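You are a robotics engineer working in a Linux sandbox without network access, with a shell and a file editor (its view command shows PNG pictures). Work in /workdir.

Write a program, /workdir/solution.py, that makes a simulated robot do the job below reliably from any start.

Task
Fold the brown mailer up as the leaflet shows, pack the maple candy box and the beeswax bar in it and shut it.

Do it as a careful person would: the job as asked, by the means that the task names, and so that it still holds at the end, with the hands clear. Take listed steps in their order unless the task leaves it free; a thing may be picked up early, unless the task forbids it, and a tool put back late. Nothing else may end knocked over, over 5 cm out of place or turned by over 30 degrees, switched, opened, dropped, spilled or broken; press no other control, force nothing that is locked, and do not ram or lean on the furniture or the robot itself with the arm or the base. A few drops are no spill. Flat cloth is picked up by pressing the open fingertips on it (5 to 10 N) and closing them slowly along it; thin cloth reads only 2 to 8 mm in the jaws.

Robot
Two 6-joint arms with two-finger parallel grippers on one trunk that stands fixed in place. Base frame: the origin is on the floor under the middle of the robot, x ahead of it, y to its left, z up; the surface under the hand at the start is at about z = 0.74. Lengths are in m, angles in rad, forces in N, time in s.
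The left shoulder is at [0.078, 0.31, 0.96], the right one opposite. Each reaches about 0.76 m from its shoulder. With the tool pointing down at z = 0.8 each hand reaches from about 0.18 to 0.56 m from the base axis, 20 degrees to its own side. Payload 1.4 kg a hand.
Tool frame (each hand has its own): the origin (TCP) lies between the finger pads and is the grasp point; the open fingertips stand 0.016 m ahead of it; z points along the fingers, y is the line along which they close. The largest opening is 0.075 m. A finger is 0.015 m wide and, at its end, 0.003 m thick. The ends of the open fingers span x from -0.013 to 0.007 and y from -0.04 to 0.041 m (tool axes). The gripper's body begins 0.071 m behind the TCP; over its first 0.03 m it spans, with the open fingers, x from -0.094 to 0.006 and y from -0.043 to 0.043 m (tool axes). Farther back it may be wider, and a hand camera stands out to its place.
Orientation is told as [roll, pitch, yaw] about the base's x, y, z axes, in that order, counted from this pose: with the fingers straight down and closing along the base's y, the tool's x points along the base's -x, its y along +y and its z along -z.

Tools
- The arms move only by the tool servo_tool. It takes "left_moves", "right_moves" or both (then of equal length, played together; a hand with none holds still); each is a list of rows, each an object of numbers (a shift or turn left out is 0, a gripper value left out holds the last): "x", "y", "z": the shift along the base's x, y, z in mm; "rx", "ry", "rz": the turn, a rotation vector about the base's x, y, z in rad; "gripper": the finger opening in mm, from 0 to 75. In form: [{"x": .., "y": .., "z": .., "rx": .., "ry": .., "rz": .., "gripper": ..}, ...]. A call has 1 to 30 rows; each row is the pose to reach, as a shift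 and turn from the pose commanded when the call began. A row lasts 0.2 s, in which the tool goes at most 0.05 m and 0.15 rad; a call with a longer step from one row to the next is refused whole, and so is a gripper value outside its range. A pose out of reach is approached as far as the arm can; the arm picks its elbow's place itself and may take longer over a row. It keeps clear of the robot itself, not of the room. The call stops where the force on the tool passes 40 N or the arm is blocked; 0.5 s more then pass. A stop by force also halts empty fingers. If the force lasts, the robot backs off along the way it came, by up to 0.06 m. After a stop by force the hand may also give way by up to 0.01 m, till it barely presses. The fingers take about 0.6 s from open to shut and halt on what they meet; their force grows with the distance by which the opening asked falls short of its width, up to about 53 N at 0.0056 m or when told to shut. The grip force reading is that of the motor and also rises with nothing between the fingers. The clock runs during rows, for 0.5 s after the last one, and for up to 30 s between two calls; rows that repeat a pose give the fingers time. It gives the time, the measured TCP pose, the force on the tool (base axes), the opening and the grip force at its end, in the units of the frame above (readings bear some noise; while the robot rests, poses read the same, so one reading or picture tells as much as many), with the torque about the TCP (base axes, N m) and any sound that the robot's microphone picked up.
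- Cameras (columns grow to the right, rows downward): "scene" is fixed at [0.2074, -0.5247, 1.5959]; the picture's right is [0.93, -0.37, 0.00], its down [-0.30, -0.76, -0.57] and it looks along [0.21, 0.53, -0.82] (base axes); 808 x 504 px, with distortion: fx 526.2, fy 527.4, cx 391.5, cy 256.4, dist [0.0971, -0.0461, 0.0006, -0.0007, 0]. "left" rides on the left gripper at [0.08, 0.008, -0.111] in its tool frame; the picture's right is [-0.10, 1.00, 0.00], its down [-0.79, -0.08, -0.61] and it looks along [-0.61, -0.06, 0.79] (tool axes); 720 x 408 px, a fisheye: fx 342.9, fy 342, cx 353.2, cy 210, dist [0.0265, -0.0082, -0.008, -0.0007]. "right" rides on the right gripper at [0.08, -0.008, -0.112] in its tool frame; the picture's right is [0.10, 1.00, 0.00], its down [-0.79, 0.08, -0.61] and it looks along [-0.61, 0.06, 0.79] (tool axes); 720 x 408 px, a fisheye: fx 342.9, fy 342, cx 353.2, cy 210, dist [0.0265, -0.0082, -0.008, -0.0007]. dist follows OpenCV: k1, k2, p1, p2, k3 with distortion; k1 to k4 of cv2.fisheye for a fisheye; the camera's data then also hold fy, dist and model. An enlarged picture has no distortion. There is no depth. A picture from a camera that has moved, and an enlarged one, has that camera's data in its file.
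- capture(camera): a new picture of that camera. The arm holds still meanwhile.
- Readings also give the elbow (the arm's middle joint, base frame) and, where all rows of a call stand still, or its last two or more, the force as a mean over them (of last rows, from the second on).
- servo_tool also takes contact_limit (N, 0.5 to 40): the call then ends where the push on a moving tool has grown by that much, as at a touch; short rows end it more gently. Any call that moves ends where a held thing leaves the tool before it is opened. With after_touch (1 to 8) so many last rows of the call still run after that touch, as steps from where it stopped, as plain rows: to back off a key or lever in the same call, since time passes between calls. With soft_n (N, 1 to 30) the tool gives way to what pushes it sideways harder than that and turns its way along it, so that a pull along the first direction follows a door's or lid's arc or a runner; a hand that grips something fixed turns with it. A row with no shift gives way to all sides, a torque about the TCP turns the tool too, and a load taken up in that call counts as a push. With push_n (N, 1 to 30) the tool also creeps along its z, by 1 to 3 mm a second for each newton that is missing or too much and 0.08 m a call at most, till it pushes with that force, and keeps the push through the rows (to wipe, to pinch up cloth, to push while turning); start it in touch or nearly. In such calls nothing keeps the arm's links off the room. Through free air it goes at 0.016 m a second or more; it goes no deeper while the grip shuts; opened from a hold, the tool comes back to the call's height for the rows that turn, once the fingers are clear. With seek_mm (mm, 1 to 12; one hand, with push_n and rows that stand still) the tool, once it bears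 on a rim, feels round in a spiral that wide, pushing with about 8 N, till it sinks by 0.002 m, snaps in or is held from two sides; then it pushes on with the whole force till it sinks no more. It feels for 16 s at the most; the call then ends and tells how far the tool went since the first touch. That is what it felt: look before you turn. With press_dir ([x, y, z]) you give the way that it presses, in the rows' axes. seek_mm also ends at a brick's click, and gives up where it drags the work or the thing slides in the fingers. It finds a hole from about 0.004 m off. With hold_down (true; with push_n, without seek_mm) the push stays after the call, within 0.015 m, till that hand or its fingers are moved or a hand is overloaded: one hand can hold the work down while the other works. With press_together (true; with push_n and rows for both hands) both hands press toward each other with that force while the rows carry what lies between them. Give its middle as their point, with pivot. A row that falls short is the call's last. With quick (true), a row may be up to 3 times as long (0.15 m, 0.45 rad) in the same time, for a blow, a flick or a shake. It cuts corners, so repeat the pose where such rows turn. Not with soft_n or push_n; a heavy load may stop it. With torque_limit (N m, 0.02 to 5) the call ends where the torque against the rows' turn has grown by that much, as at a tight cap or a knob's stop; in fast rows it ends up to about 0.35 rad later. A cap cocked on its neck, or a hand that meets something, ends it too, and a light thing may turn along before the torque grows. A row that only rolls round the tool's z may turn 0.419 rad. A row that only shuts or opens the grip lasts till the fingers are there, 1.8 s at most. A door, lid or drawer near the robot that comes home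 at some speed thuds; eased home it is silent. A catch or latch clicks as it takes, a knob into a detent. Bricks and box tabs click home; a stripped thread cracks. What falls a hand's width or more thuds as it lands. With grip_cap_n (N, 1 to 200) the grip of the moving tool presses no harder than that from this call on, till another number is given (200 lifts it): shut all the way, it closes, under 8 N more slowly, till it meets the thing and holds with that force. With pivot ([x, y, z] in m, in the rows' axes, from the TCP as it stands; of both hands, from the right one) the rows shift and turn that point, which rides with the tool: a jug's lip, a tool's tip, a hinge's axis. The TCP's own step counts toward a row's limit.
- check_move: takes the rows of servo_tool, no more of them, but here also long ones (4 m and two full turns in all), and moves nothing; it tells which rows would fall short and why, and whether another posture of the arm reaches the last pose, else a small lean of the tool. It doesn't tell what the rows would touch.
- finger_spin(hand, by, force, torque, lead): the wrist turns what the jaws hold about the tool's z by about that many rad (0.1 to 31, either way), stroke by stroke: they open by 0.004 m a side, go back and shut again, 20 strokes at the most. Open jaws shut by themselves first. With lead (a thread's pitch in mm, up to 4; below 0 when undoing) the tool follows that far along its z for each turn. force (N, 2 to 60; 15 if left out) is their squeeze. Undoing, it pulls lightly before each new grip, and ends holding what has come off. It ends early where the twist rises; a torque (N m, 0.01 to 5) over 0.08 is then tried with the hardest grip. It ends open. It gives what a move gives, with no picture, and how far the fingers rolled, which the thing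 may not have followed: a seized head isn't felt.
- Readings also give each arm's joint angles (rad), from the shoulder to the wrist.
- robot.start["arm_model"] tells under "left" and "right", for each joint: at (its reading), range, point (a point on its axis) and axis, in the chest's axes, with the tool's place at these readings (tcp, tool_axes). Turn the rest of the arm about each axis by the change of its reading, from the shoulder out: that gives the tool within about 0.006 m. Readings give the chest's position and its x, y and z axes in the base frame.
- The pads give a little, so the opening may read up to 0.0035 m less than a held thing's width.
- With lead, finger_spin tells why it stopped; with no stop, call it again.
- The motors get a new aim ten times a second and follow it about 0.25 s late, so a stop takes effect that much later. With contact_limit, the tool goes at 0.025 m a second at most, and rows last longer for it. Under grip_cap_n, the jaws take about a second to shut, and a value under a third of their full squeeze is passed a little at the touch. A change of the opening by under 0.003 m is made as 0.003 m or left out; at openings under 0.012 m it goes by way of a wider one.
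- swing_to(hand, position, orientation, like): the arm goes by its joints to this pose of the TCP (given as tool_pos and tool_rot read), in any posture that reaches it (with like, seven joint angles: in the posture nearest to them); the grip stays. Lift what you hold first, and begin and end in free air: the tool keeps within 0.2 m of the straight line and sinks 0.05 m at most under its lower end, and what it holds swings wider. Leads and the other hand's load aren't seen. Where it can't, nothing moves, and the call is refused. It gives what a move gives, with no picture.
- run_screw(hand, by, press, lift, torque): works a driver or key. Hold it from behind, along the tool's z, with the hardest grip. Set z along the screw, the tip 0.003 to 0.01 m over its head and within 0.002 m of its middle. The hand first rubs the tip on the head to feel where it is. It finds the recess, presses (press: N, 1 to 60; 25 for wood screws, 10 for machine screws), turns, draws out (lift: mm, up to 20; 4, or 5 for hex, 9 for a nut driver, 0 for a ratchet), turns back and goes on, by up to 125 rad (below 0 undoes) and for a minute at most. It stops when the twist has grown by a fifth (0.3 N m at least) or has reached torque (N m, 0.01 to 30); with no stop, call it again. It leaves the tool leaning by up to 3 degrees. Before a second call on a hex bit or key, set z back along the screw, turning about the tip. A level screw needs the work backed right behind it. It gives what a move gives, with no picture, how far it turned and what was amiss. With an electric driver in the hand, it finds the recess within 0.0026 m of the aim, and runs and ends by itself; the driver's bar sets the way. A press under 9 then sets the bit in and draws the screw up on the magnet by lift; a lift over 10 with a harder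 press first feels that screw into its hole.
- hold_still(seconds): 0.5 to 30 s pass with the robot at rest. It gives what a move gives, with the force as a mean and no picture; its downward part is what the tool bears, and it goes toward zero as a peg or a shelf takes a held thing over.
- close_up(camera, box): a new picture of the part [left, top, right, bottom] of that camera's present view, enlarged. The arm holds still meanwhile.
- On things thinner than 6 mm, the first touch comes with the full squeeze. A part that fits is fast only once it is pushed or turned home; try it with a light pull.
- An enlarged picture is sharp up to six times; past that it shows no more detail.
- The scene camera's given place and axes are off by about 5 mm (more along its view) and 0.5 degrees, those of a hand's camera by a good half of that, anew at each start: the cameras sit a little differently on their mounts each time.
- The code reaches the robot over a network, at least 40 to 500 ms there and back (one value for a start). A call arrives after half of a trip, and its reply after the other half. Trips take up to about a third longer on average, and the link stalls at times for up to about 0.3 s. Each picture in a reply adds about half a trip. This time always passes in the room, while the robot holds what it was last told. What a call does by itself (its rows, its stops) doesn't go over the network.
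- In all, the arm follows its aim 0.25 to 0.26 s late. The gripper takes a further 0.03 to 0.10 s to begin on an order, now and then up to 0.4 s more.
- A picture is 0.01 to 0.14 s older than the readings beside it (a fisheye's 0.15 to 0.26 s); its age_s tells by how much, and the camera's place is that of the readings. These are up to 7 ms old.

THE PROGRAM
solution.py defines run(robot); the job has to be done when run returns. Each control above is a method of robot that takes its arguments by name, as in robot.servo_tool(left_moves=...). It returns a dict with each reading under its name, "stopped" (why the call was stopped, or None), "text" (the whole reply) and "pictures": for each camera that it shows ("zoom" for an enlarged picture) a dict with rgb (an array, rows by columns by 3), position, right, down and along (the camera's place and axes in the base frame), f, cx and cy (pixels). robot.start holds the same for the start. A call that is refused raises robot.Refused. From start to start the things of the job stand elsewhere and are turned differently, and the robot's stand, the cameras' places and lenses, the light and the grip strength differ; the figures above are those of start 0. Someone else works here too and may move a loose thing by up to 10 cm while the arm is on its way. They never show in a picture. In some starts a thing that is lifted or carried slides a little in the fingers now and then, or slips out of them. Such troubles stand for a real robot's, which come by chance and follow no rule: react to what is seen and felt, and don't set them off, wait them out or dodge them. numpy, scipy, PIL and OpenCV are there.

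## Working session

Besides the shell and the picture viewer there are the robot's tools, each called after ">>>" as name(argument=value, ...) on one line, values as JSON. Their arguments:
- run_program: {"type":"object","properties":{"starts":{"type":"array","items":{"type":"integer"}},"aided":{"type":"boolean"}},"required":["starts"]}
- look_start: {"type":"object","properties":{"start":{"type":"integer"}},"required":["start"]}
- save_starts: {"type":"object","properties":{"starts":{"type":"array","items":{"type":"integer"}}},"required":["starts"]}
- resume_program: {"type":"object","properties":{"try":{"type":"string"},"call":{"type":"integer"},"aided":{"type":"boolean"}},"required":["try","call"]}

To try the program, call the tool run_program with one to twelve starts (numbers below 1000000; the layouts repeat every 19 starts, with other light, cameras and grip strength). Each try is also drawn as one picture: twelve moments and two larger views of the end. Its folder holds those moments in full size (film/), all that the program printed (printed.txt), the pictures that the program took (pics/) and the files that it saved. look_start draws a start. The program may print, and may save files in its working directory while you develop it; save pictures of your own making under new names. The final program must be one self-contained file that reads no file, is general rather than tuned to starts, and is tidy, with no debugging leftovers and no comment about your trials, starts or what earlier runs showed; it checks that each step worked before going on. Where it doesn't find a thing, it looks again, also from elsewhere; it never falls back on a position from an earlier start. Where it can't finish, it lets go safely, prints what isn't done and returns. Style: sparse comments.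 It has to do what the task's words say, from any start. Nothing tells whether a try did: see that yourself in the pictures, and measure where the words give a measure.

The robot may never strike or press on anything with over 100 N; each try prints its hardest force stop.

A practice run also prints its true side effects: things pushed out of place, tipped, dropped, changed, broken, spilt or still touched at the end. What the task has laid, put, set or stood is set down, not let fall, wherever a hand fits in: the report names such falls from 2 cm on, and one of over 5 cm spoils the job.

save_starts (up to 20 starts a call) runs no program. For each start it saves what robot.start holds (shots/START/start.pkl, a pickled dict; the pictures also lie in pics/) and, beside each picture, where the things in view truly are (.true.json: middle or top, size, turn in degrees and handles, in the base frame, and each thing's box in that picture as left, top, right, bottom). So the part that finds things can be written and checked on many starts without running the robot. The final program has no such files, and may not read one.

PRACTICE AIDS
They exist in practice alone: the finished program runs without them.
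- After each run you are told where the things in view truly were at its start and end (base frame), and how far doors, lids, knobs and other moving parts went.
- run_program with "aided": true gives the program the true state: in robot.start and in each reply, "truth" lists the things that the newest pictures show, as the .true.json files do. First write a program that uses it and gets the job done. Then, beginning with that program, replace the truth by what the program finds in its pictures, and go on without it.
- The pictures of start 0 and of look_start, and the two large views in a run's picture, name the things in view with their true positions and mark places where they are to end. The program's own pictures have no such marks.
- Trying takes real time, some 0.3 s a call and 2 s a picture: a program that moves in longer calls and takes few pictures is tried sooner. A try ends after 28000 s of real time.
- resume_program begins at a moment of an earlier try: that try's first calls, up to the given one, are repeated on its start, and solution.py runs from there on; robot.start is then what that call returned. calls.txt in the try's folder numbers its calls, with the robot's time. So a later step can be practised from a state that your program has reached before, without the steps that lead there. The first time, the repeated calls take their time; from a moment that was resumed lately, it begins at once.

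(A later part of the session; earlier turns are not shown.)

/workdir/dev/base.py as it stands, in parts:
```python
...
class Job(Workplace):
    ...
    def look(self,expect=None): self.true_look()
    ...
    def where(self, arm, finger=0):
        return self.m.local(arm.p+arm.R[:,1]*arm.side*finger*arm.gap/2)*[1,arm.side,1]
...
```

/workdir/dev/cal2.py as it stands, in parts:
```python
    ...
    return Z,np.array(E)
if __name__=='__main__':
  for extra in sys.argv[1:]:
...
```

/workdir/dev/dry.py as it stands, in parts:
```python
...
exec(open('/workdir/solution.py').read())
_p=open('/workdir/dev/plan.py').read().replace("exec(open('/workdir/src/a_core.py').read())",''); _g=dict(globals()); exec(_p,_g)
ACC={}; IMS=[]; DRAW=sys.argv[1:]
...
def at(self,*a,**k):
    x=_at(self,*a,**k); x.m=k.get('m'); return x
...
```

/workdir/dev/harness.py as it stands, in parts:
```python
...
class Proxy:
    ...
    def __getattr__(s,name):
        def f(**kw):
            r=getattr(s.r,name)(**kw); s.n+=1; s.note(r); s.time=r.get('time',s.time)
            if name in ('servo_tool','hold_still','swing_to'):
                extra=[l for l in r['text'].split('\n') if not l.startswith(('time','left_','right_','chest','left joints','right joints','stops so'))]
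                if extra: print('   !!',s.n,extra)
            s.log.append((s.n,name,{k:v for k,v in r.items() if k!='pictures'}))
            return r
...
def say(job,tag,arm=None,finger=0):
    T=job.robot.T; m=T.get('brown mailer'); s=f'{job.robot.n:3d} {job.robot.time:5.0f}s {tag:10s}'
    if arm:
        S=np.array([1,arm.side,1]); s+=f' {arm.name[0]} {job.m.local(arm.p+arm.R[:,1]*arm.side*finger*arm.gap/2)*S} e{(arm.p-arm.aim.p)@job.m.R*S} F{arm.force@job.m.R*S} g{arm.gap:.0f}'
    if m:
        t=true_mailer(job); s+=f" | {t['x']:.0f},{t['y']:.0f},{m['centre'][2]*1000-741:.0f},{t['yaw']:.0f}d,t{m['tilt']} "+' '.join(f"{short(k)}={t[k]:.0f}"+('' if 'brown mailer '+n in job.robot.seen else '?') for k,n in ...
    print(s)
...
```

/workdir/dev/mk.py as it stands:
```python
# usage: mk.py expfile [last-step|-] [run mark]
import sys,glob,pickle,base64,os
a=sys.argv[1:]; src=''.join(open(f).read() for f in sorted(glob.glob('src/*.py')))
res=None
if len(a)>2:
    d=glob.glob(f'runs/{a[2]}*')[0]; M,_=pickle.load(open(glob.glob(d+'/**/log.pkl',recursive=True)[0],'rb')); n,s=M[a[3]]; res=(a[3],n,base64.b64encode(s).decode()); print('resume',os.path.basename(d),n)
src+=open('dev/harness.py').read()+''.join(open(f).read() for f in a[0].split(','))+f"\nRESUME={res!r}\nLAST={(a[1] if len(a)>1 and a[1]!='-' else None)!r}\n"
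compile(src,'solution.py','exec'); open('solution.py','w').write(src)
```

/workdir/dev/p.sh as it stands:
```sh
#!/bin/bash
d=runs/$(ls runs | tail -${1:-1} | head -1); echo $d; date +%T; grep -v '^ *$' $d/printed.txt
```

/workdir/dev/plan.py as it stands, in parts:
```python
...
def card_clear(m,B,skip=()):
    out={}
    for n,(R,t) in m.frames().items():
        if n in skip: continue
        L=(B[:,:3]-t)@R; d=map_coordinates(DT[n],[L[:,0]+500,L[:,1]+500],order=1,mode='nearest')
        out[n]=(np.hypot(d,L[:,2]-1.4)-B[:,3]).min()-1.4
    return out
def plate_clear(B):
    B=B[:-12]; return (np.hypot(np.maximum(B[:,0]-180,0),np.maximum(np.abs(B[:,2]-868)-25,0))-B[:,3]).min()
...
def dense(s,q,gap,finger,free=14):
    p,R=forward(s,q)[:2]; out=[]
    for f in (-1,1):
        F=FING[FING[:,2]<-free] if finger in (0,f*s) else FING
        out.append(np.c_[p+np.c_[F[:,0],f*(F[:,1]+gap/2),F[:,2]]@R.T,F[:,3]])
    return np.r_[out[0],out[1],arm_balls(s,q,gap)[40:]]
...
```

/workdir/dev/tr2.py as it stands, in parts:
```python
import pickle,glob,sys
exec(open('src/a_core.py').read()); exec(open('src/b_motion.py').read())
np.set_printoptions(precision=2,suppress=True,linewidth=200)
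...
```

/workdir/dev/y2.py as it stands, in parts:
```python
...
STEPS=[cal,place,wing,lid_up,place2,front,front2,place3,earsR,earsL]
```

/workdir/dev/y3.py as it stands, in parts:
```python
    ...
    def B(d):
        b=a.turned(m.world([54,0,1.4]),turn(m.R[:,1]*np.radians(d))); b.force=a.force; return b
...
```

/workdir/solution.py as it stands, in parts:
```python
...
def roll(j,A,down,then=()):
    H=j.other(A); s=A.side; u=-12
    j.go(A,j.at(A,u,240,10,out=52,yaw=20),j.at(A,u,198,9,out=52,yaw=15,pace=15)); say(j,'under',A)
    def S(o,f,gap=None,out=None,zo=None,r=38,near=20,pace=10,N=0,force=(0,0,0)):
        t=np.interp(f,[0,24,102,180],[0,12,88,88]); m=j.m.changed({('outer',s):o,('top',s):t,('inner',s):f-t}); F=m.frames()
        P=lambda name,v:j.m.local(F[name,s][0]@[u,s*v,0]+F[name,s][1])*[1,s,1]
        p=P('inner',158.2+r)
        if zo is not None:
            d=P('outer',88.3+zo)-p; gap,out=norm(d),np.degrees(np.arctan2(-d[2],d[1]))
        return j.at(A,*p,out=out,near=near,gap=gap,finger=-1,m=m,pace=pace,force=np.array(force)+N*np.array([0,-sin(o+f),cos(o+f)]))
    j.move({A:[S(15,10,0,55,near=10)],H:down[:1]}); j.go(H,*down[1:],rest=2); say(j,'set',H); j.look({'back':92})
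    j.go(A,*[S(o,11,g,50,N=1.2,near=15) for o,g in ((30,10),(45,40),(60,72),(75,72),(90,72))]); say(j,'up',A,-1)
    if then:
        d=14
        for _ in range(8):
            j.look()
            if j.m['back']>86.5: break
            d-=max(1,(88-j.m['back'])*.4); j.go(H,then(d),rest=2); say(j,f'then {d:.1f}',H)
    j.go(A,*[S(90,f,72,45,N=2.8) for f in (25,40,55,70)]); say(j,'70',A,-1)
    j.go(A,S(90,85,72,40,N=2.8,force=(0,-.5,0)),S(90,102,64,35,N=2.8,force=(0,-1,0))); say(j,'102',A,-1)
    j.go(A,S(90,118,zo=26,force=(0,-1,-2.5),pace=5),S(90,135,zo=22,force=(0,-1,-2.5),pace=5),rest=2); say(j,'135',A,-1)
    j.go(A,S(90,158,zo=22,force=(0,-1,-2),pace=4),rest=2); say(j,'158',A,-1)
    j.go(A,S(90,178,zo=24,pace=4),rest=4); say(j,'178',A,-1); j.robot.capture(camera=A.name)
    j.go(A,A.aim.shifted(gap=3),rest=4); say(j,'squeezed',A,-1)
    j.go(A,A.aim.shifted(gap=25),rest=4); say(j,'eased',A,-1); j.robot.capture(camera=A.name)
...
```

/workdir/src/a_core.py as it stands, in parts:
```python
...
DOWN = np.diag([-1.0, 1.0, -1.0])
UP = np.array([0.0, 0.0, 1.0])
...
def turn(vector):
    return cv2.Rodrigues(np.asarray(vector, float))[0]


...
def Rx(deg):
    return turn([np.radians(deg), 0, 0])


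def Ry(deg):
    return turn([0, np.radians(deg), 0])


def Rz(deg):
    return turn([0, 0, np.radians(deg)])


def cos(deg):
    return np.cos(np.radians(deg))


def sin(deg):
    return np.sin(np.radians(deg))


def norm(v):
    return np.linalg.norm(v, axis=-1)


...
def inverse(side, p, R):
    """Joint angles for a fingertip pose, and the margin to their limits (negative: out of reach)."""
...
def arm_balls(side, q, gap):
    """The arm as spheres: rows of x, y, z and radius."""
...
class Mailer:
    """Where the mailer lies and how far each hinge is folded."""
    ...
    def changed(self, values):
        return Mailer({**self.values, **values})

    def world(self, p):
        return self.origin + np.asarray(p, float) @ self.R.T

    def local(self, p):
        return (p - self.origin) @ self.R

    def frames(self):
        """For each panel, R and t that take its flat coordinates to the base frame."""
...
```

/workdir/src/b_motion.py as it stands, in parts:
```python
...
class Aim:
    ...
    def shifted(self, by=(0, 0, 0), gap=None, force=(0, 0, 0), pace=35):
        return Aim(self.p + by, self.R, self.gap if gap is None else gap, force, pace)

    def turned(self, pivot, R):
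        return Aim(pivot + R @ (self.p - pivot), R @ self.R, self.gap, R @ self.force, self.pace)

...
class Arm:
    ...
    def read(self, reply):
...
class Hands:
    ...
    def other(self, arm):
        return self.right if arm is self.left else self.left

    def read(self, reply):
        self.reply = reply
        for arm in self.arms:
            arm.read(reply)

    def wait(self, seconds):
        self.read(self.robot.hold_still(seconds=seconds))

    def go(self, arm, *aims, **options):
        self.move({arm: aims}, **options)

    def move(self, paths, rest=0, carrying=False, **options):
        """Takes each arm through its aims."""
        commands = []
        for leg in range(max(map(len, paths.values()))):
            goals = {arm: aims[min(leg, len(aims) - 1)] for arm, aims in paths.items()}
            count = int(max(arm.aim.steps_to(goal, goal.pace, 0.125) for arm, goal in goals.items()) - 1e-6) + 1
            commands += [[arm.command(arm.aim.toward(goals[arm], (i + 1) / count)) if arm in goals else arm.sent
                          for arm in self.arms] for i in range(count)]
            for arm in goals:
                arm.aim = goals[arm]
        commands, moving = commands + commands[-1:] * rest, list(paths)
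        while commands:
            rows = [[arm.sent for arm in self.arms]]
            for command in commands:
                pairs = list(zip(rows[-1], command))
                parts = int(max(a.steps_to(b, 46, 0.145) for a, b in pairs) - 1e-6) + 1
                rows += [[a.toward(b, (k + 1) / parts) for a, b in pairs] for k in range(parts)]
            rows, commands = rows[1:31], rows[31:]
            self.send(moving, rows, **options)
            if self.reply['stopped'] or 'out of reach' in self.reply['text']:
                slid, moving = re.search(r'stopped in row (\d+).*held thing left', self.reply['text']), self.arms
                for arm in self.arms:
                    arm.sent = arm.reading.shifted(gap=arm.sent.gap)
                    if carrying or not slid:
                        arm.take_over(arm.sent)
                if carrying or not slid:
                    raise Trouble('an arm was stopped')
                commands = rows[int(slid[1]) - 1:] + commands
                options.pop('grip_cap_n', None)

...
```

>>> resume_program(try="063_start4", call=167, aided=true)

```text
start 4: the program ran to its end; ended at 403 s after 12 calls; force stops 0; side effects: gift box right back ear is still touched; picture: runs/064_start4/film.png
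truly, at the start (base frame, m): brown mailer middle [0.419, 0.02, 0.741], turned -72.0 degrees; maple candy box middle [0.542, 0.26, 0.749], turned -105.0 degrees; brown mailer inside top [0.423, 0.021, 0.743], turned -72.0 degrees; beeswax bar middle [0.485, -0.336, 0.748], turned 107.0 degrees; brown mailer right front ear middle [0.372, -0.109, 0.741], turned to -0.0 degrees (shut 90.0, open 0.0); brown mailer front wall middle [0.338, -0.006, 0.741], turned to 0.0 degrees (shut 90.0, open 0.0); brown mailer right outer wall middle [0.455, -0.094, 0.741], turned to -0.0 degrees (shut 90.0, open 0.0); brown mailer right wall top middle [0.466, -0.128, 0.741], turned to 0.0 degrees (shut 90.0, open 0.0); brown mailer right inner wall middle [0.476, -0.16, 0.741], turned to 0.0 degrees (shut 90.0, open 0.0); brown mailer left front ear middle [0.306, 0.098, 0.741], turned to -0.0 degrees (shut 90.0, open 0.0); brown mailer right back ear middle [0.532, -0.058, 0.741], turned to 0.0 degrees (shut 90.0, open 0.0); brown mailer back wall middle [0.5, 0.046, 0.741], turned to -0.0 degrees (shut 90.0, open 0.0); brown mailer left outer wall middle [0.382, 0.134, 0.741], turned to -0.0 degrees (shut 90.0, open 0.0); brown mailer left inner wall middle [0.361, 0.2, 0.741], turned to 0.0 degrees (shut 90.0, open 0.0); brown mailer left wall top middle [0.372, 0.167, 0.741], turned to 0.0 degrees (shut 90.0, open 0.0); brown mailer right lid wing middle [0.611, -0.024, 0.741], turned to 0.0 degrees (shut 90.0, open 0.0)
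truly, at the end (base frame, m): brown mailer middle [0.391, -0.003, 0.742], turned -96.0 degrees; maple candy box middle [0.542, 0.26, 0.749], turned -105.0 degrees; brown mailer inside top [0.395, -0.003, 0.743], turned -96.0 degrees; beeswax bar middle [0.485, -0.336, 0.748], turned 107.0 degrees; brown mailer right back ear middle [0.413, -0.096, 0.773], turned to 76.0 degrees (shut 90.0, open 0.0); brown mailer left wall top middle [0.399, 0.082, 0.805], turned to 80.8 degrees (shut 90.0, open 0.0); brown mailer right front ear middle [0.35, -0.086, 0.773], turned to 84.9 degrees (shut 90.0, open 0.0); brown mailer right outer wall middle [0.378, -0.122, 0.742], turned to 0.4 degrees (shut 90.0, open 0.0); brown mailer left inner wall middle [0.399, 0.078, 0.775], turned to 98.4 degrees (shut 90.0, open 0.0); brown mailer left outer wall middle [0.4, 0.085, 0.773], turned to 89.6 degrees (shut 90.0, open 0.0); brown mailer right wall top middle [0.374, -0.157, 0.742], turned to -0.0 degrees (shut 90.0, open 0.0); brown mailer left front ear middle [0.368, 0.085, 0.772], turned to 89.5 degrees (shut 90.0, open 0.0); brown mailer left lid wing middle [0.478, 0.087, 0.854], turned to 21.3 degrees (shut 90.0, open 0.0); brown mailer left back ear middle [0.431, 0.078, 0.773], turned to 89.5 degrees (shut 90.0, open 0.0); brown mailer right lid wing middle [0.461, -0.111, 0.851], turned to 9.3 degrees (shut 90.0, open 0.0); brown mailer back wall middle [0.446, -0.009, 0.773], turned to 87.5 degrees (shut 90.0, open 0.0)
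truly, parts that move: brown mailer right front ear turns from 90 (shut) to 0 (open) degrees: -0 at the start, -0 to 84.9 on the way, 84.9 at the end; brown mailer front wall turns from 90 (shut) to 0 (open) degrees: 0 at the start, 0 to 85.9 on the way, 85.6 at the end; brown mailer right outer wall turns from 90 (shut) to 0 (open) degrees: -0 at the start, -0 to 0.6 on the way, 0.4 at the end; brown mailer right wall top turns from 90 (shut) to 0 (open) degrees: 0 at the start, 0 to 0 on the way, -0 at the end; brown mailer right inner wall turns from 90 (shut) to 0 (open) degrees: 0 at the start, 0 to 0.4 on the way, 0.4 at the end; brown mailer left front ear turns from 90 (shut) to 0 (open) degrees: -0 at the start, -0 to 89.5 on the way, 89.5 at the end; brown mailer right back ear turns from 90 (shut) to 0 (open) degrees: 0 at the start, 0 to 82.6 on the way, 76 at the end; brown mailer back wall turns from 90 (shut) to 0 (open) degrees: -0 at the start, -0 to 87.6 on the way, 87.5 at the end
```

```bash
cd /workdir && dev/p.sh | cut -c1-220 | grep -v -E '^(left_|right_|chest)'
```

```text
runs/064_start4
12:12:42
169   384s g 7 32.4   l [-13.6  80.3  14.3] e[ 0.4 -0.4  0.3] F[-1.5  0.3 -0.2] g9 | 391,-3,1,-6d,t0 front=86 back=88 lid=-29? Lfe=90 Lbe=90 Lo=90 Lt=72 Li=108 Lw=47? Rfe=85 Rbe=76 Rw=9
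170   385s eased      l [-13.7  84.4  14.3] e[ 0.3 -0.6  0.3] F[-1.2  0.7  0.1] g24 | 391,-3,1,-6d,t0 Lt=76 Li=103
171   388s g 0 53.2   l [-13.6  80.5  14.2] e[ 0.4 -0.2  0.2] F[-0.4  1.5  0.5] g9 | 391,-3,1,-6d,t0 
172   389s eased      l [-13.1  84.6  14.5] e[ 0.9 -0.4  0.5] F[-1.9  0.6  1.1] g24 | 391,-3,1,-6d,t0 Lt=78
174   396s over       l [-4.5 85.8 70.6] e[0.5 0.8 0.6] F[-0.3  0.8  0.8] g30 | 391,-3,1,-6d,t0 Li=101 Lw=21
   !! 175 ['heard: click, click']
175   397s F 4        l [-6.7 85.9 65.8] e[-1.7  0.9 -1.2] F[-0.2  0.8  5.8] g30 | 390,-3,1,-6d,t0 front=88? Lt=81 Li=98
176   399s F 10       l [-6.4 85.3 65.7] e[-1.4  0.3 -1.3] F[-0.3  0.1 13.6] g30 | 390,-3,1,-6d,t0 
177   400s F 20       l [-6.6 85.4 65.4] e[-1.6  0.4 -1.6] F[-2.3  0.4 23. ] g29 | 390,-3,1,-6d,t0 
178   403s off        l [-3.  82.5 92.4] e[ 2.  -2.5  2.4] F[ 0.3 -0.2 -0.5] g30 | 391,-3,1,-6d,t0 
time: 402.8
left joints allow a turn about the tool's z of: [0.873, -3.316]
179   403s MARK y2    | 391,-3,1,-6d,t0 front=88? back=88 lid=-29? Lfe=90 Lbe=90 Lo=90 Lt=81 Li=98 Lw=21 Rfe=85 Rbe=76 Rw=9
real 57
```

```bash
cd /workdir && cat dev/plan.py
```

```text
import sys,pickle,glob
exec(open('/workdir/src/a_core.py').read())
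np.set_printoptions(precision=1, suppress=True, linewidth=200)
DT={}
for n,(_,_,_,o) in PANELS.items():
    im=np.ones((1000,1000),np.uint8); cv2.fillPoly(im,[np.round(o[:,::-1]+500).astype(np.int32)],0); DT[n]=cv2.distanceTransform(im,cv2.DIST_L2,5)
def card_clear(m,B,skip=()):
    out={}
    for n,(R,t) in m.frames().items():
        if n in skip: continue
        L=(B[:,:3]-t)@R; d=map_coordinates(DT[n],[L[:,0]+500,L[:,1]+500],order=1,mode='nearest')
        out[n]=(np.hypot(d,L[:,2]-1.4)-B[:,3]).min()-1.4
    return out
def plate_clear(B):
    B=B[:-12]; return (np.hypot(np.maximum(B[:,0]-180,0),np.maximum(np.abs(B[:,2]-868)-25,0))-B[:,3]).min()
def arm_clear(A,B): return (norm(A[:,None,:3]-B[None,:,:3])-A[:,None,3]-B[None,:,3]).min()
def balls(side,m,p,R,gap=0,finger=0):
    R=m.R@R@DOWN; q,mg=inverse(side,m.world(p)-R[:,1]*finger*gap/2,R); return arm_balls(side,q,gap),mg,q
def rep(tag,side,m,p,R,gap=0,finger=0,other=None,skip=()):
    B,mg,q=balls(side,m,p,R,gap,finger); c=card_clear(m,B[B[:,3]>2.5],skip); c=sorted(c.items(),key=lambda kv:kv[1])[:3]
    print(f'{tag:12s} margin {mg:.2f} q',np.round(q,2).tolist(),f'plate {plate_clear(B):.0f} table {(B[B[:,3]>2.5,2]-B[B[:,3]>2.5,3]).min()-740:.0f} maxx {(B[:,0]+B[:,3]).max():.0f}',f'arm {arm_clear(B,other):.0f}' if other is not None else '',[(k,round(v)) for k,v in c])
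    return B
def view(m,Bs,az=200,el=35,size=(520,420),scale=.8):
    d=np.array([cos(el)*cos(az),cos(el)*sin(az),sin(el)]); r=np.cross(UP,d); r/=norm(r); u=np.cross(d,r); c=m.origin+[0,0,80]
    pr=lambda P:np.c_[(P-c)@r*scale+size[0]/2,-(P-c)@u*scale+size[1]/2]
    im=np.full((size[1],size[0],3),(200,170,140),np.uint8); items=[]
    P=np.array([[180,-420,893],[180,420,893],[180,420,843],[180,-420,843.]]); cv2.polylines(im,[pr(P).astype(np.int32)],True,(0,0,0),1)
    for n,(R,t) in m.frames().items():
        P=np.c_[PANELS[n][3],np.full(len(PANELS[n][3]),1.4)]@R.T+t; items.append((P.mean(0)@d-(1000 if P[:,2].max()<745 else 0),'p',P,.6+.4*abs(R[:,2]@[.3,.4,.86])))
    for k,B in enumerate(Bs):
        for b in B: items.append((b[:3]@d,'b',b,k))
    for _,kind,P,s in sorted(items,key=lambda i:i[0]):
        if kind=='p': cv2.fillPoly(im,[pr(P).astype(np.int32)],np.array([110,170,220])*s); cv2.polylines(im,[pr(P).astype(np.int32)],True,(0,40,80),1,cv2.LINE_AA)
        else:
            x=tuple(pr(P[None,:3])[0].astype(int).tolist()); cv2.circle(im,x,int(P[3]*scale+.5),[(90,90,90),(90,130,90)][s%2],-1); cv2.circle(im,x,int(P[3]*scale+.5),(0,0,0),1,cv2.LINE_AA)
    return im
def sheet(ims,n=3):
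    ims=ims+[ims[0]*0]*(-len(ims)%n); cv2.imwrite('/workdir/dev/a.png',np.vstack([np.hstack(ims[i:i+n]) for i in range(0,len(ims),n)]))
def pose(s,m,u,v,z,out=0,near=0,spin=0,yaw=0,gap=0,finger=0,roll=0):
    R=m.R@Ry(-roll)@Rz(yaw*s)@Rx(-out*s)@Ry(-near)@Rz(-spin*s)@DOWN
    q,mg=inverse(s,m.world([u,v*s,z])-R[:,1]*s*finger*gap/2,R); return arm_balls(s,q,gap),mg,q
def show(tag,s,m,*a,other=None,skip=(),**kw):
    B,mg,q=pose(s,m,*a,**kw); c=card_clear(m,B[B[:,3]>2.5],skip); c=sorted(c.items(),key=lambda kv:kv[1])[:3]
    print(f'{tag:10s} mg {mg:.2f} q4-6',np.round(q[3:],2).tolist(),f'plate {plate_clear(B):.0f} table {(B[B[:,3]>3.5,2]-B[B[:,3]>3.5,3]).min()-740:.0f} maxx {(B[:,0]+B[:,3]).max():.0f}',f'arm {arm_clear(B,other):.0f}' if other is not None else '',' '.join(f'{k if isinstance(k,str) else k[0]+"RL"[k[1]>0]}:{v:.0f}' for k,v in c))
    return B

from scipy.optimize import minimize
def parts(s,m,u,v,z,other=None,skip=(),small=3.5,**kw):
    B,mg,q=pose(s,m,u,v,z,**kw); big=B[B[:,3]>small]
    c=card_clear(m,big,skip); k=min(c,key=c.get)
    d={'mg':mg*100-10,'plate':(plate_clear(B)-20)/2,'table':(big[:,2]-big[:,3]).min()-740,(k if isinstance(k,str) else k[0]+'RL'[k[1]>0]):c[k]}
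    hb=B[B[:,3]>10.5]; d['body']=min(min(card_clear(m,hb,skip).values()),(hb[:,2]-hb[:,3]).min()-740)-8
    if other is not None: d['arm']=(arm_clear(B,other)-20)/2
    return d
def best(tag,s,m,u,v,z,x0=None,n=150,cap=15,box=((0,90),(-90,40),(-80,130)),**kw):
    rng=np.random.default_rng(0)
    def f(x):
        d=np.minimum(np.array(list(parts(s,m,u,v,z,out=x[0],yaw=x[1],spin=x[2],**kw).values())),cap+10)
        return 3*np.log(np.exp(-d/3).sum())+(0 if x0 is None else .001*((x-x0)**2).sum())
    X=[np.array(x0,float)] if x0 is not None else []
    X+=[np.array([rng.uniform(*b) for b in box]) for _ in range(n)]
    x=min(X,key=f); x=minimize(f,x,method='Nelder-Mead',options=dict(initial_simplex=x+np.r_[np.zeros((1,3)),np.eye(3)*10],maxfev=120)).x
    d=parts(s,m,u,v,z,out=x[0],yaw=x[1],spin=x[2],**kw)
    print(f'{tag:8s} ({u:.0f},{v:.0f},{z:.0f}) out {x[0]:.0f} yaw {x[1]:.0f} spin {x[2]:.0f} |',' '.join(f'{k}:{v:.0f}' for k,v in sorted(d.items(),key=lambda kv:kv[1])[:4]))
    return x
def chk(tag,s,m,u,v,z,**kw):
    d=parts(s,m,u,v,z,**kw); print(f'{tag:8s} ({u:.0f},{v:.0f},{z:.0f})',' '.join(f'{k}:{v:.0f}' for k,v in sorted(d.items(),key=lambda kv:kv[1])[:4]))
    return pose(s,m,u,v,z,**{k:v for k,v in kw.items() if k not in('other','skip','small')})[0]

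_Z=np.arange(-2,-66,-3.5); _bk=np.interp(-_Z,[3,12,24,38,54,66],[-5,-13,-24,-36,-56,-70]); _r=np.interp(-_Z,[3,12,24,38,54,66],[2,3,4,7,10,13])
FING=np.array([(x,r,z,r) for z,b,r in zip(_Z,_bk,_r) for x in np.linspace(b+r,6.5-r,int((6.5-b)/r/1.3)+2)])
def dense(s,q,gap,finger,free=14):
    p,R=forward(s,q)[:2]; out=[]
    for f in (-1,1):
        F=FING[FING[:,2]<-free] if finger in (0,f*s) else FING
        out.append(np.c_[p+np.c_[F[:,0],f*(F[:,1]+gap/2),F[:,2]]@R.T,F[:,3]])
    return np.r_[out[0],out[1],arm_balls(s,q,gap)[40:]]
def parts(s,m,u,v,z,other=None,skip=(),free=14,**kw):
    B,mg,q=pose(s,m,u,v,z,**kw); big=dense(s,q,kw.get('gap',0),kw.get('finger',0),free); hb=B[40:]
    c=card_clear(m,big,skip); k=min(c,key=c.get)
    d={'mg':mg*100-10,'plate':(plate_clear(B)-20)/2,'table':(big[:,2]-big[:,3]).min()-740,(k if isinstance(k,str) else k[0]+'RL'[k[1]>0]):c[k]}
    c=card_clear(m,hb); k=min(c,key=c.get); d['body/'+(k if isinstance(k,str) else k[0]+'RL'[k[1]>0])]=c[k]-8; d['body/table']=(hb[:,2]-hb[:,3]).min()-748
    if other is not None: d['arm']=(arm_clear(B,other)-20)/2
    return d
def chk(tag,s,m,u,v,z,**kw):
    d=parts(s,m,u,v,z,**kw); print(f'{tag:8s} ({u:.0f},{v:.0f},{z:.0f})',' '.join(f'{k}:{v:.0f}' for k,v in sorted(d.items(),key=lambda kv:kv[1])[:4]))
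    return pose(s,m,u,v,z,**{k:v for k,v in kw.items() if k not in('other','skip','free')})[0]
def comp(s,m,*a,**kw):
    B,mg,q=pose(s,m,*a,**kw); p,R,P,A=forward(s,q); J=(m.R.T@np.cross(A,p-P).T)*np.array([[1],[s],[1]]); return J@np.diag(1/np.array([80,80,80,10,10,10.]))@J.T/1000
```

```bash
cd /workdir && cat > dev/k1.py <<'E'
exec(open('/workdir/dev/plan.py').read())
def ppose(s,m,panel,u,v,near,spin,gap=0):
    ax,o=m.frames()[panel]; R=ax@Rx(-90*s)@Ry(-near)@Rz(-spin*s)@DOWN
    q,mg=inverse(s,o+ax@[u,v*s,1.4],R); B=arm_balls(s,q,gap); D=dense(s,q,gap,0,20)
    c=card_clear(m,D,(panel,)); k=min(c,key=c.get)
    return {'mg':mg*200-25,'sing':(min(q[4],np.pi-q[4])-.3)*200,'plate':plate_clear(B)-30,'table':(B[:,2]-B[:,3]).min()-755,str(k):c[k]*3+10},q,(B[:,0]+B[:,3]).max()
def path(poses):
    r=[ppose(*p) for p in poses]; w=min((v,k,i) for i,(d,q,x) in enumerate(r) for k,v in d.items())
    jump=max(np.abs(a[1]-b[1]).max() for a,b in zip(r,r[1:]))
    return round(w[0]),w[1],w[2],round(jump,2),round(max(x for _,_,x in r))
BOX={'front':87,'back':87}|{(k,s):90 for s in(1,-1) for k in('front ear','back ear','outer','top','inner')}
if __name__=='__main__':
  for x,y in ((380,0),(330,0),(430,0)):
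    M=Mailer(dict(x=x,y=y,yaw=0)|BOX); print('mailer',x,y)
    res=[]
    for near in range(-90,1,15):
      for spin in (0,180):
        for l0,l1 in ((-35,30),):
            res.append((path([(1,M.changed({'lid':l}),'tuck',255,45,near,spin) for l in np.linspace(l0,l1,6)]),near,spin))
    print(' lid',sorted(res)[::-1][:4])
    res=[]
    for near in range(-90,1,15):
      for spin in (0,180):
        for l0,l1 in ((5,5),(5,-20),(5,30)):
            res.append((path([(1,M.changed({'lid':l0+(l1-l0)*t,'tuck':115*t}),'tuck',255,45,near,spin) for t in np.linspace(0,1,9)]),near,spin,l1))
    print(' tuck',sorted(res)[::-1][:5])
    res=[]
    for w in (1,-1):
     for psi in (20,30,40,50,60,75):
      for spin in (0,180):
        for l in (5,-20):
            res.append((path([(1,M.changed({'lid':l,('wing',w):a}),('wing',w),180,w*112,-90+w*psi,spin) for a in np.linspace(0,150,11)]),w,psi,spin,l))
    print(' wing',sorted(res)[::-1][:7])
E
python3 dev/k1.py | sed 's/np.float64//g'
```

```text
mailer 380 0
 lid [((-19, 'sing', 0, (0.7), 665), -15, 0), ((-30, 'sing', 0, (0.23), 610), 0, 0), ((-52, 'mg', 2, (0.38), 612), -15, 180), ((-73, 'mg', 0, (0.73), 658), -30, 180)]
 tuck [((-28, 'mg', 8, (0.2), 549), 0, 0, -20), ((-41, 'mg', 8, (0.27), 514), -30, 180, -20), ((-43, 'mg', 0, (0.57), 507), -90, 0, -20), ((-47, 'mg', 0, (0.18), 516), -15, 180, -20), ((-61, 'mg', 8, (0.25), 509), -15, 0, -20)]
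 wing [((-31, 'tuck', 10, (0.36), 513), 1, 40, 0, 5), ((-37, 'tuck', 9, (0.32), 512), 1, 30, 0, 5), ((-40, 'tuck', 10, (0.47), 515), 1, 50, 0, 5), ((-41, 'tuck', 10, (0.29), 511), 1, 20, 0, 5), ((-84, 'mg', 10, (0.65), 516), 1, 60, 0, 5), ((-108, 'mg', 10, (0.45), 636), 1, 20, 0, -20), ((-111, 'mg', 10, (0.51), 626), 1, 30, 0, -20)]
mailer 330 0
 lid [((-14, 'mg', 4, (0.38), 588), -30, 180), ((-19, 'sing', 0, (0.38), 614), -15, 0), ((-27, 'sing', 0, (0.23), 560), 0, 0), ((-67, 'mg', 1, (0.33), 562), -15, 180)]
 tuck [((-59, 'mg', 8, (0.63), 449), -90, 0, -20), ((-61, 'mg', 0, (0.18), 466), -15, 180, -20), ((-62, 'mg', 8, (0.2), 497), 0, 0, -20), ((-75, 'mg', 8, (0.29), 463), -30, 180, -20), ((-85, 'mg', 8, (0.57), 451), -75, 0, -20)]
 wing [((-31, 'tuck', 10, (0.36), 462), 1, 40, 0, 5), ((-37, 'tuck', 9, (0.32), 461), 1, 30, 0, 5), ((-41, 'tuck', 10, (0.29), 459), 1, 20, 0, 5), ((-55, 'mg', 10, (0.43), 464), 1, 50, 0, 5), ((-87, 'mg', 10, (0.32), 567), 1, 20, 0, -20), ((-95, 'mg', 10, (0.61), 465), 1, 60, 0, 5), ((-109, 'mg', 10, (0.55), 566), 1, 30, 0, -20)]
mailer 430 0
 lid [((-33, 'sing', 0, (0.25), 660), 0, 0), ((-40, 'mg', 2, (0.62), 662), -15, 180), ((-104, 'mg', 0, (0.79), 668), -30, 180), ((-104, 'mg', 0, (0.69), 669), -15, 0)]
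 tuck [((-9, 'mg', 8, (0.26), 565), -30, 180, -20), ((-26, 'sing', 0, (0.2), 598), 0, 0, -20), ((-28, 'mg', 8, (0.24), 560), -15, 0, -20), ((-33, 'mg', 8, (0.25), 554), 0, 0, 5), ((-35, 'mg', 8, (0.32), 564), -45, 180, -20)]
 wing [((-31, 'tuck', 10, (0.47), 564), 1, 40, 0, 5), ((-37, 'tuck', 9, (0.33), 563), 1, 30, 0, 5), ((-41, 'tuck', 10, (0.29), 562), 1, 20, 0, 5), ((-57, 'mg', 10, (0.68), 565), 1, 50, 0, 5), ((-118, 'mg', 10, (0.98), 567), 1, 60, 0, 5), ((-149, 'mg', 10, (0.81), 652), 1, 60, 0, -20), ((-150, 'mg', 10, (0.81), 666), 1, 50, 0, -20)]
```

```bash
cd /workdir && cat > dev/k2.py <<'E'
__name__='x'
exec(open('/workdir/dev/k1.py').read())
for x,y,yaw in ((380,0,0),(420,0,0),(380,0,30),(380,0,-30),(380,0,60),(380,0,-60),(380,0,90),(380,0,-90)):
    M=Mailer(dict(x=x,y=y,yaw=yaw)|BOX|{('wing',1):88,('wing',-1):88})
    res=[]
    for near in range(-165,1,15):
      for spin in (0,180):
        for l0,l1 in ((0,0),(0,-25)):
            res.append((path([(1,M.changed({'lid':l0+(l1-l0)*t,'tuck':100*t}),'tuck',255,45*cos(near),near,spin) for t in np.linspace(0,1,5)]),near,spin,l1))
    print(x,y,yaw,' tuck',sorted(res)[::-1][:4])
E
python3 dev/k2.py | sed 's/np.float64//g'
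```

```text
380 0 0  tuck [((39, "('wing', 1)", 4, (0.64), 534), -45, 0, -25), ((33, 'mg', 0, (0.68), 533), -60, 0, -25), ((3, "('wing', 1)", 4, (0.42), 524), -15, 0, -25), ((1, "('wing', 1)", 4, (0.56), 532), -30, 0, -25)]
420 0 0  tuck [((39, "('wing', 1)", 4, (0.61), 575), -45, 0, -25), ((3, "('wing', 1)", 4, (0.4), 566), -15, 0, -25), ((1, "('wing', 1)", 4, (0.53), 573), -30, 0, -25), ((-1, 'mg', 0, (0.43), 572), -30, 180, -25)]
380 0 30  tuck [((44, 'plate', 4, (0.64), 485), -60, 0, -25), ((32, 'plate', 4, (0.61), 466), -45, 0, -25), ((28, 'mg', 0, (0.58), 514), -75, 0, -25), ((1, "('wing', 1)", 4, (0.54), 448), -30, 0, -25)]
380 0 -30  tuck [((-77, 'mg', 0, (0.88), 540), -75, 0, -25), ((-79, 'mg', 0, (0.96), 578), -75, 180, -25), ((-79, 'mg', 0, (0.94), 570), -60, 0, -25), ((-80, 'mg', 0, (0.94), 611), -60, 180, -25)]
380 0 60  tuck [((10, 'sing', 4, (0.46), 417), -45, 0, -25), ((-1, 'plate', 4, (0.52), 386), -30, 0, -25), ((-5, 'sing', 4, (0.36), 450), -60, 0, -25), ((-36, 'mg', 4, (0.37), 379), -15, 0, -25)]
380 0 -60  tuck [((-49, 'mg', 0, (0.66), 396), -135, 0, -25), ((-61, 'mg', 4, (0.9), 396), -135, 0, 0), ((-61, 'mg', 0, (0.89), 428), -120, 0, -25), ((-70, 'mg', 0, (0.94), 391), -150, 0, 0)]
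380 0 90  tuck [((-27, 'plate', 4, (0.44), 342), -30, 0, -25), ((-45, 'plate', 0, (0.45), 336), -15, 0, -25), ((-55, 'mg', 4, (0.33), 334), 0, 0, -25), ((-58, 'mg', 1, (0.33), 354), -45, 180, -25)]
380 0 -90  tuck [((-2, 'plate', 4, (0.68), 401), -120, 180, -25), ((-20, 'mg', 0, (0.55), 351), -135, 0, -25), ((-25, 'mg', 0, (0.66), 381), -120, 0, -25), ((-27, 'plate', 4, (0.64), 363), -135, 180, -25)]
```

```bash
cd /workdir && cat > dev/k2.py <<'E'
__name__='x'
exec(open('/workdir/dev/k1.py').read())
for x,y,yaw in ((380,0,0),(390,0,-6),(370,0,6)):
    M=Mailer(dict(x=x,y=y,yaw=yaw)|BOX)
    res=[]
    for near in (-10,-20,-30,-40,-50):
      for a0 in (0,15,30):
        for a1 in (0,-15):
            res.append((path([(1,M.changed({'back':min(92,60+64*t),'lid':35+90*t-min(92,60+64*t),('wing',1):a0+(a1-a0)*min(1,t*1.5)}),('wing',1),178,100,near,0) for t in np.linspace(0,1,9)]),near,a0,a1))
    print(x,y,yaw,' lid',sorted(res)[::-1][:7])
E
python3 dev/k2.py | sed 's/np.float64//g'
```

```text
380 0 0  lid [((16, 'sing', 5, (0.35), 636), -20, 30, 0), ((2, 'mg', 6, (0.41), 636), -20, 30, -15), ((-12, 'mg', 0, (0.48), 661), -20, 15, 0), ((-12, 'mg', 0, (0.35), 661), -20, 15, -15), ((-18, 'sing', 5, (0.36), 603), -10, 30, 0), ((-20, 'sing', 5, (0.32), 634), -10, 15, 0), ((-21, 'mg', 0, (0.63), 663), -30, 30, 0)]
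390 0 -6  lid [((-16, 'mg', 0, (0.52), 669), -20, 30, 0), ((-28, 'sing', 8, (0.51), 640), -10, 30, 0), ((-28, 'sing', 8, (0.43), 672), -10, 15, 0), ((-45, 'mg', 6, (0.43), 669), -20, 30, -15), ((-87, 'mg', 0, (0.65), 663), -30, 30, 0), ((-87, 'mg', 0, (0.54), 665), -30, 30, -15), ((-89, 'mg', 0, (0.7), 669), -20, 15, 0)]
370 0 6  lid [((41, 'mg', 0, (0.31), 630), -30, 30, -15), ((37, 'mg', 8, (0.34), 630), -30, 30, 0), ((27, 'sing', 5, (0.34), 599), -20, 30, 0), ((20, 'sing', 2, (0.34), 624), -20, 15, 0), ((8, 'sing', 4, (0.4), 599), -20, 30, -15), ((3, 'sing', 3, (0.31), 624), -20, 15, -15), ((-4, 'sing', 5, (0.28), 567), -10, 30, 0)]
```

```bash
cd /workdir && python3 - <<'E'
s=open('src/b_motion.py').read()
s=s.replace("commands = rows[int(slid[1]) - 1:] + commands\n                options.pop('grip_cap_n', None)","commands = rows[int(slid[1]):] + commands or rows[-1:]\n                options.pop('grip_cap_n', None)")
open('src/b_motion.py','w').write(s)
h=open('dev/harness.py').read()
h=h.replace("if extra: print('   !!',s.n,extra)","extra=[l for l in extra if 'held thing left' not in l]\n                if extra: print('   !!',s.n,extra)")
open('dev/harness.py','w').write(h)
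E
cat > dev/y3.py <<'E'
def right_back(j,A):
    j.look(); w0,l0=j.m['back'],j.m['lid']; wing='wing',A.side
    def W(w,l,gap=0,d=25,a=None,out=90,pace=15):
        a=np.interp(w+l,[45,95],[30,-5]) if a is None else a
        return j.at(A,178,77+d,1.4,out=out,near=-22,gap=gap,m=j.m.changed({'back':w,'lid':l,wing:a}),panel=wing,pace=pace)
    a0=j.m[wing]; o=90-np.interp(w0+l0,[45,95],[30,-5])+a0
    j.go(A,W(w0,l0,60,90,a0,o,35),W(w0,l0,60,25,a0,o),W(w0,l0),rest=3); say(j,'pinch',A)
    for l in (15,25,35,45):
        j.go(A,*[W(w0+(91-w0)*t,l0+(l-l0)*t) for t in np.linspace(.2,1,5)]); j.wait(3); say(j,f'lid {l}',A)
        j.go(A,W(91,l/2),W(91,5),W(91,5,70),rest=10); say(j,'rel',A); j.look({'back':88,'lid':5})
        w0,l0=j.m['back'],j.m['lid']
        if w0>87: break
        j.go(A,W(w0,l0,30),W(w0,l0),rest=3)
    j.go(A,W(w0,l0,70),W(w0,l0,70,90)); say(j,'off',A)
def backL(j): right_back(j,j.left)
def roll(j,A):
    H=j.other(A); s=A.side; u=-10
    j.move({a:[a.aim.shifted(),a.aim.shifted(UP*max(0,110-j.where(a)[2]))] for a in j.arms})
    j.move({A:[j.at(A,u,240,70,out=52,yaw=20)],H:[j.at(H,-60,90,120,out=35,spin=90,gap=50)]}); j.look(); w0=j.m['front']
    def G(w,gap=0,h=33,F=0,pace=12):
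        return j.at(H,-54-h*cos(w),45,1.4+h*sin(w),out=35,spin=90,roll=90-w,gap=gap,force=(0,0,-F),pace=pace)
    j.go(H,G(w0,50,85,pace=25),G(w0,50),G(w0),rest=3); say(j,'pinch',H)
    j.go(H,G(88),G(88,F=1.5).turned(j.m.world([0,88*H.side,0]),turn(j.m.R[:,0]*np.radians(7)*s)),rest=2); say(j,'lifted',H)
    j.go(A,j.at(A,u,240,25,out=52,yaw=20,pace=15),j.at(A,u,235,11,out=52,yaw=20,pace=6),j.at(A,u,198,11,out=52,yaw=15,pace=12)); say(j,'under',A)
    def S(o,f,gap=None,out=None,zo=None,r=38,near=24,pace=10,N=0,force=(0,0,0)):
        t=np.interp(f,[0,24,102,155,180],[0,12,92,92,76]); m=j.m.changed({('outer',s):o,('top',s):t,('inner',s):f-t}); F=m.frames()
        P=lambda name,v:j.m.local(F[name,s][0]@[u,s*v,0]+F[name,s][1])*[1,s,1]
        p=P('inner',158.2+r)
        if zo is not None:
            d=P('outer',88.3+zo)-p; gap,out=norm(d),np.degrees(np.arctan2(-d[2],d[1]))
        return j.at(A,*p,out=out,near=near,gap=gap,finger=-1,m=m,pace=pace,force=np.array(force)+N*np.array([0,-sin(o+f),cos(o+f)]))
    j.move({A:[S(15,10,0,55,near=10)],H:[G(88)]}); j.go(H,G(88,F=18),rest=2); say(j,'set',H); j.look({'front':88})
    j.go(A,*[S(o,11,g,50,N=1.2,near=n) for o,g,n in ((30,10,15),(45,40,18),(60,72,22),(75,72,24),(90,72,24))]); say(j,'up',A,-1)
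    j.go(A,*[S(90,f,72,45,N=2.8) for f in (25,40,55,70)]); say(j,'70',A,-1)
    j.go(A,S(90,85,72,40,N=2.8,force=(0,-.5,0)),S(90,102,68,35,r=42,N=2.8,force=(0,-1,0))); say(j,'102',A,-1)
    j.go(A,S(90,118,zo=24,r=46,force=(0,-1,-2.5),pace=5),S(90,135,zo=20,r=50,force=(0,-1,-2),pace=5),S(90,152,zo=15,r=52,force=(0,-1,-1),pace=4),rest=2); say(j,'152',A,-1)
    j.go(A,*[S(90,f,zo=13,r=51,force=(0,-1,0),pace=2) for f in (160,166,172,178)],rest=2); say(j,'178',A,-1)
    a=j.at(A,u,85,14,near=24,gap=5)
    j.go(A,a,rest=5); say(j,'squeezed',A,-1)
    j.go(A,a.shifted(gap=26),rest=3); say(j,'eased',A,-1); j.look({('outer',s):90,('top',s):76,('inner',s):104})
    j.move({A:[a.shifted(UP*30,26,pace=15),a.shifted(UP*60,26),a.shifted(UP*80,26)],H:[G(88),G(88,40),G(88,40,100)]})
    P=lambda z,F=0,pace=8: j.at(A,-14,83,z,spin=90,near=5,gap=30,force=(0,0,-F),pace=pace)
    j.move({A:[P(90,pace=30)],H:[j.at(H,-60,170,120,out=35,spin=90,gap=50)]}); j.look(); say(j,'free',A)
    j.go(A,P(70),P(66,4),P(66,16),rest=3); say(j,'pressed',A)
    j.go(A,P(66),P(100),j.at(A,-60,170,120,out=35,spin=90,gap=50)); say(j,'off',A)
def rollL(j): roll(j,j.left)
def rollR(j): roll(j,j.right)
STEPS+=[backL,rollL,rollR]
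E
python3 dev/mk.py dev/base.py,dev/x1.py,dev/y2.py,dev/y3.py - 053 earsL && python3 dev/dry.py
```

```text
resume 053_start4 129
-- backL
pinch      l:room -21@0, l:Lw -1@2 [-0.16, 1.13, 0.82, 1.11, 2.5, 0.38]
lid 15     l:Lw -8@1 
rel        l:Lw -1@0 
off        l:room -6@1 [0.03, 0.72, 1.55, 1.15, 2.74, 1.93]
-- rollL
pinch      r:body/Rw -9@1, l:room -6@0, r:Rw -3@1, r:front -1@2 [0.73, 0.3, 2.49, -0.27, 1.31, -0.8]
lifted     r:front -7@0 
set        l:Li -4@0, r:front -0@0 
up         l:Li -3@0 
102        l:body/Lw 1@0 
152        l:body/lid 1@0, l:body/Lw 1@0 
178        l:Li -1@3, l:Lt -1@3, l:Lfe 1@2, l:Lo 1@2 
squeezed   l:Lfe -3@0, l:Lbe 1@0 
free       l:body/tuck -16@0, r:front -1@0, l:body/lid -0@0, l:body/Lw 0@1 
-- rollR
pinch      l:front -1@2 
lifted     l:Li -2@1, l:Lt -2@1, l:front -2@1 
set        r:Ri -4@0, l:front -1@0 
up         r:Ri -3@0, r:room -0@3 [0.19, 0.3, 2.56, -0.48, 0.95, 0.69]
70         r:body/Rw -5@3 
102        r:body/Rw -7@1 
152        r:body/Rw -7@0, r:body/lid 1@0, r:Rfe 1@2 
178        r:body/Rw -5@3, r:Ri -1@3, r:Rt -1@3, r:Rfe 0@2, r:Ro 1@2 
squeezed   r:body/Rw -4@0, r:Rfe -3@0 
eased      r:body/Rw -4@0 
free       r:body/tuck -16@0, r:body/Rw -6@0, l:front -1@0, r:body/lid -0@0 
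```

```bash
cd /workdir && python3 - <<'E'
y=open('dev/y3.py').read()
a=y.index("    j.move({A:[a.shifted(UP*30"); b=y.index("def rollL")
y=y[:a]+'''    P=lambda z,F=0,pace=8,gap=0: j.at(A,u,83,z,near=30,gap=gap,force=(0,0,-F),pace=pace)
    j.go(A,P(82,gap=26,pace=20),P(82),rest=3); j.look(); say(j,'free',A)
    j.go(A,P(72),P(68,4),P(68,16),rest=3); say(j,'pressed',A)
    j.move({A:[P(68),P(90,pace=25)],H:[G(88),G(88,40),G(88,40,90,pace=25)]})
    j.move({a:[j.at(a,-60,170,120,out=35,spin=70,gap=50)] for a in j.arms}); say(j,'off',A)
'''+y[b:]
y=y.replace("u=-10","u=-8").replace("near=24","near=30").replace("(60,72,22),(75,72,24),(90,72,24)","(60,72,22),(75,72,26),(90,72,30)").replace("W(w0,l0,60,90,a0,o,35)","W(w0,l0,60,72,a0,o,35)").replace("W(w0,l0,70,90)","W(w0,l0,70,72)")
y=y.replace("H:[j.at(H,-60,90,120,out=35,spin=90,gap=50)]","H:[j.at(H,-60,160,110,out=35,spin=90,gap=50)]")
open('dev/y3.py','w').write(y)
E
python3 dev/mk.py dev/base.py,dev/x1.py,dev/y2.py,dev/y3.py - 053 earsL && python3 dev/dry.py | grep -E 'body|room|arms|sing|--'
```

```text
resume 053_start4 129
-- backL
pinch      l:room -15@0, l:Lw -1@2 [-0.16, 1.13, 0.82, 1.11, 2.5, 0.38]
-- rollL
pinch      r:body/Rw -9@1, r:Rw -3@1, r:front -1@2 
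-- rollR
up         r:room -6@4, r:Ri -3@0 [0.22, 0.29, 2.66, -0.67, 1.04, 0.76]
70         r:room -5@0 [0.37, 0.38, 2.6, -0.7, 1.2, 0.81]
102        r:room -4@0 [0.47, 0.39, 2.52, -0.54, 1.38, 0.75]
152        r:room -2@0, r:Rfe 1@2 [0.69, 0.47, 2.21, 0.02, 1.86, 0.69]
178        r:Ri -1@3, r:Rt -1@3, r:room -0@0, r:Rfe 0@2, r:Ro 1@2 [0.67, 0.46, 2.23, 0.01, 1.87, 0.66]
squeezed   r:Rfe -3@0, r:room -0@0 [0.69, 0.48, 2.19, 0.06, 1.91, 0.66]
eased      r:room -0@0 [0.69, 0.48, 2.19, 0.06, 1.91, 0.66]
free       r:room -1@0 [0.7, 0.31, 2.1, 0.33, 1.91, 0.67]
pressed    r:room -1@1 [0.7, 0.34, 2.13, 0.27, 1.91, 0.67]
off        l:front -1@0, r:room -1@0 [0.21, 0.07, 2.23, 0.67, 0.98, -0.91]
```

>>> resume_program(try="053_start4", call=129, aided=true)

```text
start 4: the program ran to its end; ended at 466 s after 56 calls; force stops 0; side effects: none; picture: runs/065_start4/film.png
truly, at the start (base frame, m): brown mailer middle [0.419, 0.02, 0.741], turned -72.0 degrees; maple candy box middle [0.542, 0.26, 0.749], turned -105.0 degrees; brown mailer inside top [0.423, 0.021, 0.743], turned -72.0 degrees; beeswax bar middle [0.485, -0.336, 0.748], turned 107.0 degrees; brown mailer right front ear middle [0.372, -0.109, 0.741], turned to -0.0 degrees (shut 90.0, open 0.0); brown mailer front wall middle [0.338, -0.006, 0.741], turned to 0.0 degrees (shut 90.0, open 0.0); brown mailer right outer wall middle [0.455, -0.094, 0.741], turned to -0.0 degrees (shut 90.0, open 0.0); brown mailer right wall top middle [0.466, -0.128, 0.741], turned to 0.0 degrees (shut 90.0, open 0.0); brown mailer right inner wall middle [0.476, -0.16, 0.741], turned to 0.0 degrees (shut 90.0, open 0.0); brown mailer left front ear middle [0.306, 0.098, 0.741], turned to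 -0.0 degrees (shut 90.0, open 0.0); brown mailer right back ear middle [0.532, -0.058, 0.741], turned to 0.0 degrees (shut 90.0, open 0.0); brown mailer back wall middle [0.5, 0.046, 0.741], turned to -0.0 degrees (shut 90.0, open 0.0); brown mailer left outer wall middle [0.382, 0.134, 0.741], turned to -0.0 degrees (shut 90.0, open 0.0); brown mailer left inner wall middle [0.361, 0.2, 0.741], turned to 0.0 degrees (shut 90.0, open 0.0); brown mailer left wall top middle [0.372, 0.167, 0.741], turned to 0.0 degrees (shut 90.0, open 0.0); brown mailer right lid wing middle [0.611, -0.024, 0.741], turned to 0.0 degrees (shut 90.0, open 0.0)
truly, at the end (base frame, m): brown mailer middle [0.39, -0.001, 0.741], turned -94.0 degrees; maple candy box middle [0.542, 0.26, 0.749], turned -105.0 degrees; brown mailer inside top [0.394, -0.001, 0.743], turned -94.0 degrees; beeswax bar middle [0.485, -0.336, 0.748], turned 107.0 degrees; brown mailer right wall top middle [0.381, -0.131, 0.793], turned to 39.2 degrees (shut 90.0, open 0.0); brown mailer left inner wall middle [0.399, 0.113, 0.808], turned to 64.1 degrees (shut 90.0, open 0.0); brown mailer right inner wall middle [0.383, -0.104, 0.811], turned to 62.9 degrees (shut 90.0, open 0.0); brown mailer left wall top middle [0.4, 0.136, 0.785], turned to 36.6 degrees (shut 90.0, open 0.0); brown mailer right front ear middle [0.352, -0.086, 0.773], turned to 85.1 degrees (shut 90.0, open 0.0); brown mailer left front ear middle [0.364, 0.088, 0.773], turned to 85.4 degrees (shut 90.0, open 0.0); brown mailer right outer wall middle [0.383, -0.11, 0.765], turned to 49.0 degrees (shut 90.0, open 0.0); brown mailer left outer wall middle [0.398, 0.111, 0.762], turned to 39.9 degrees (shut 90.0, open 0.0); brown mailer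 right lid wing middle [0.445, -0.105, 0.857], turned to -12.0 degrees (shut 90.0, open 0.0); brown mailer left lid wing middle [0.454, 0.095, 0.856], turned to 0.4 degrees (shut 90.0, open 0.0); brown mailer right back ear middle [0.419, -0.093, 0.775], turned to 79.4 degrees (shut 90.0, open 0.0); brown mailer left back ear middle [0.432, 0.085, 0.775], turned to 80.6 degrees (shut 90.0, open 0.0)
truly, parts that move: brown mailer right front ear turns from 90 (shut) to 0 (open) degrees: -0 at the start, -0 to 90 on the way, 85.1 at the end; brown mailer front wall turns from 90 (shut) to 0 (open) degrees: 0 at the start, 0 to 88.5 on the way, 85.3 at the end; brown mailer right outer wall turns from 90 (shut) to 0 (open) degrees: -0 at the start, -4.1 to 90.4 on the way, 49 at the end; brown mailer right wall top turns from 90 (shut) to 0 (open) degrees: 0 at the start, -0.3 to 72.8 on the way, 39.2 at the end; brown mailer right inner wall turns from 90 (shut) to 0 (open) degrees: 0 at the start, 0 to 110 on the way, 62.9 at the end; brown mailer left front ear turns from 90 (shut) to 0 (open) degrees: -0 at the start, -0 to 90 on the way, 85.4 at the end; brown mailer right back ear turns from 90 (shut) to 0 (open) degrees: 0 at the start, 0 to 108.4 on the way, 79.4 at the end; brown mailer back wall turns from 90 (shut) to 0 (open) degrees: -0 at the start, -0 to 81.8 on the way, 81.6 at the end
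```

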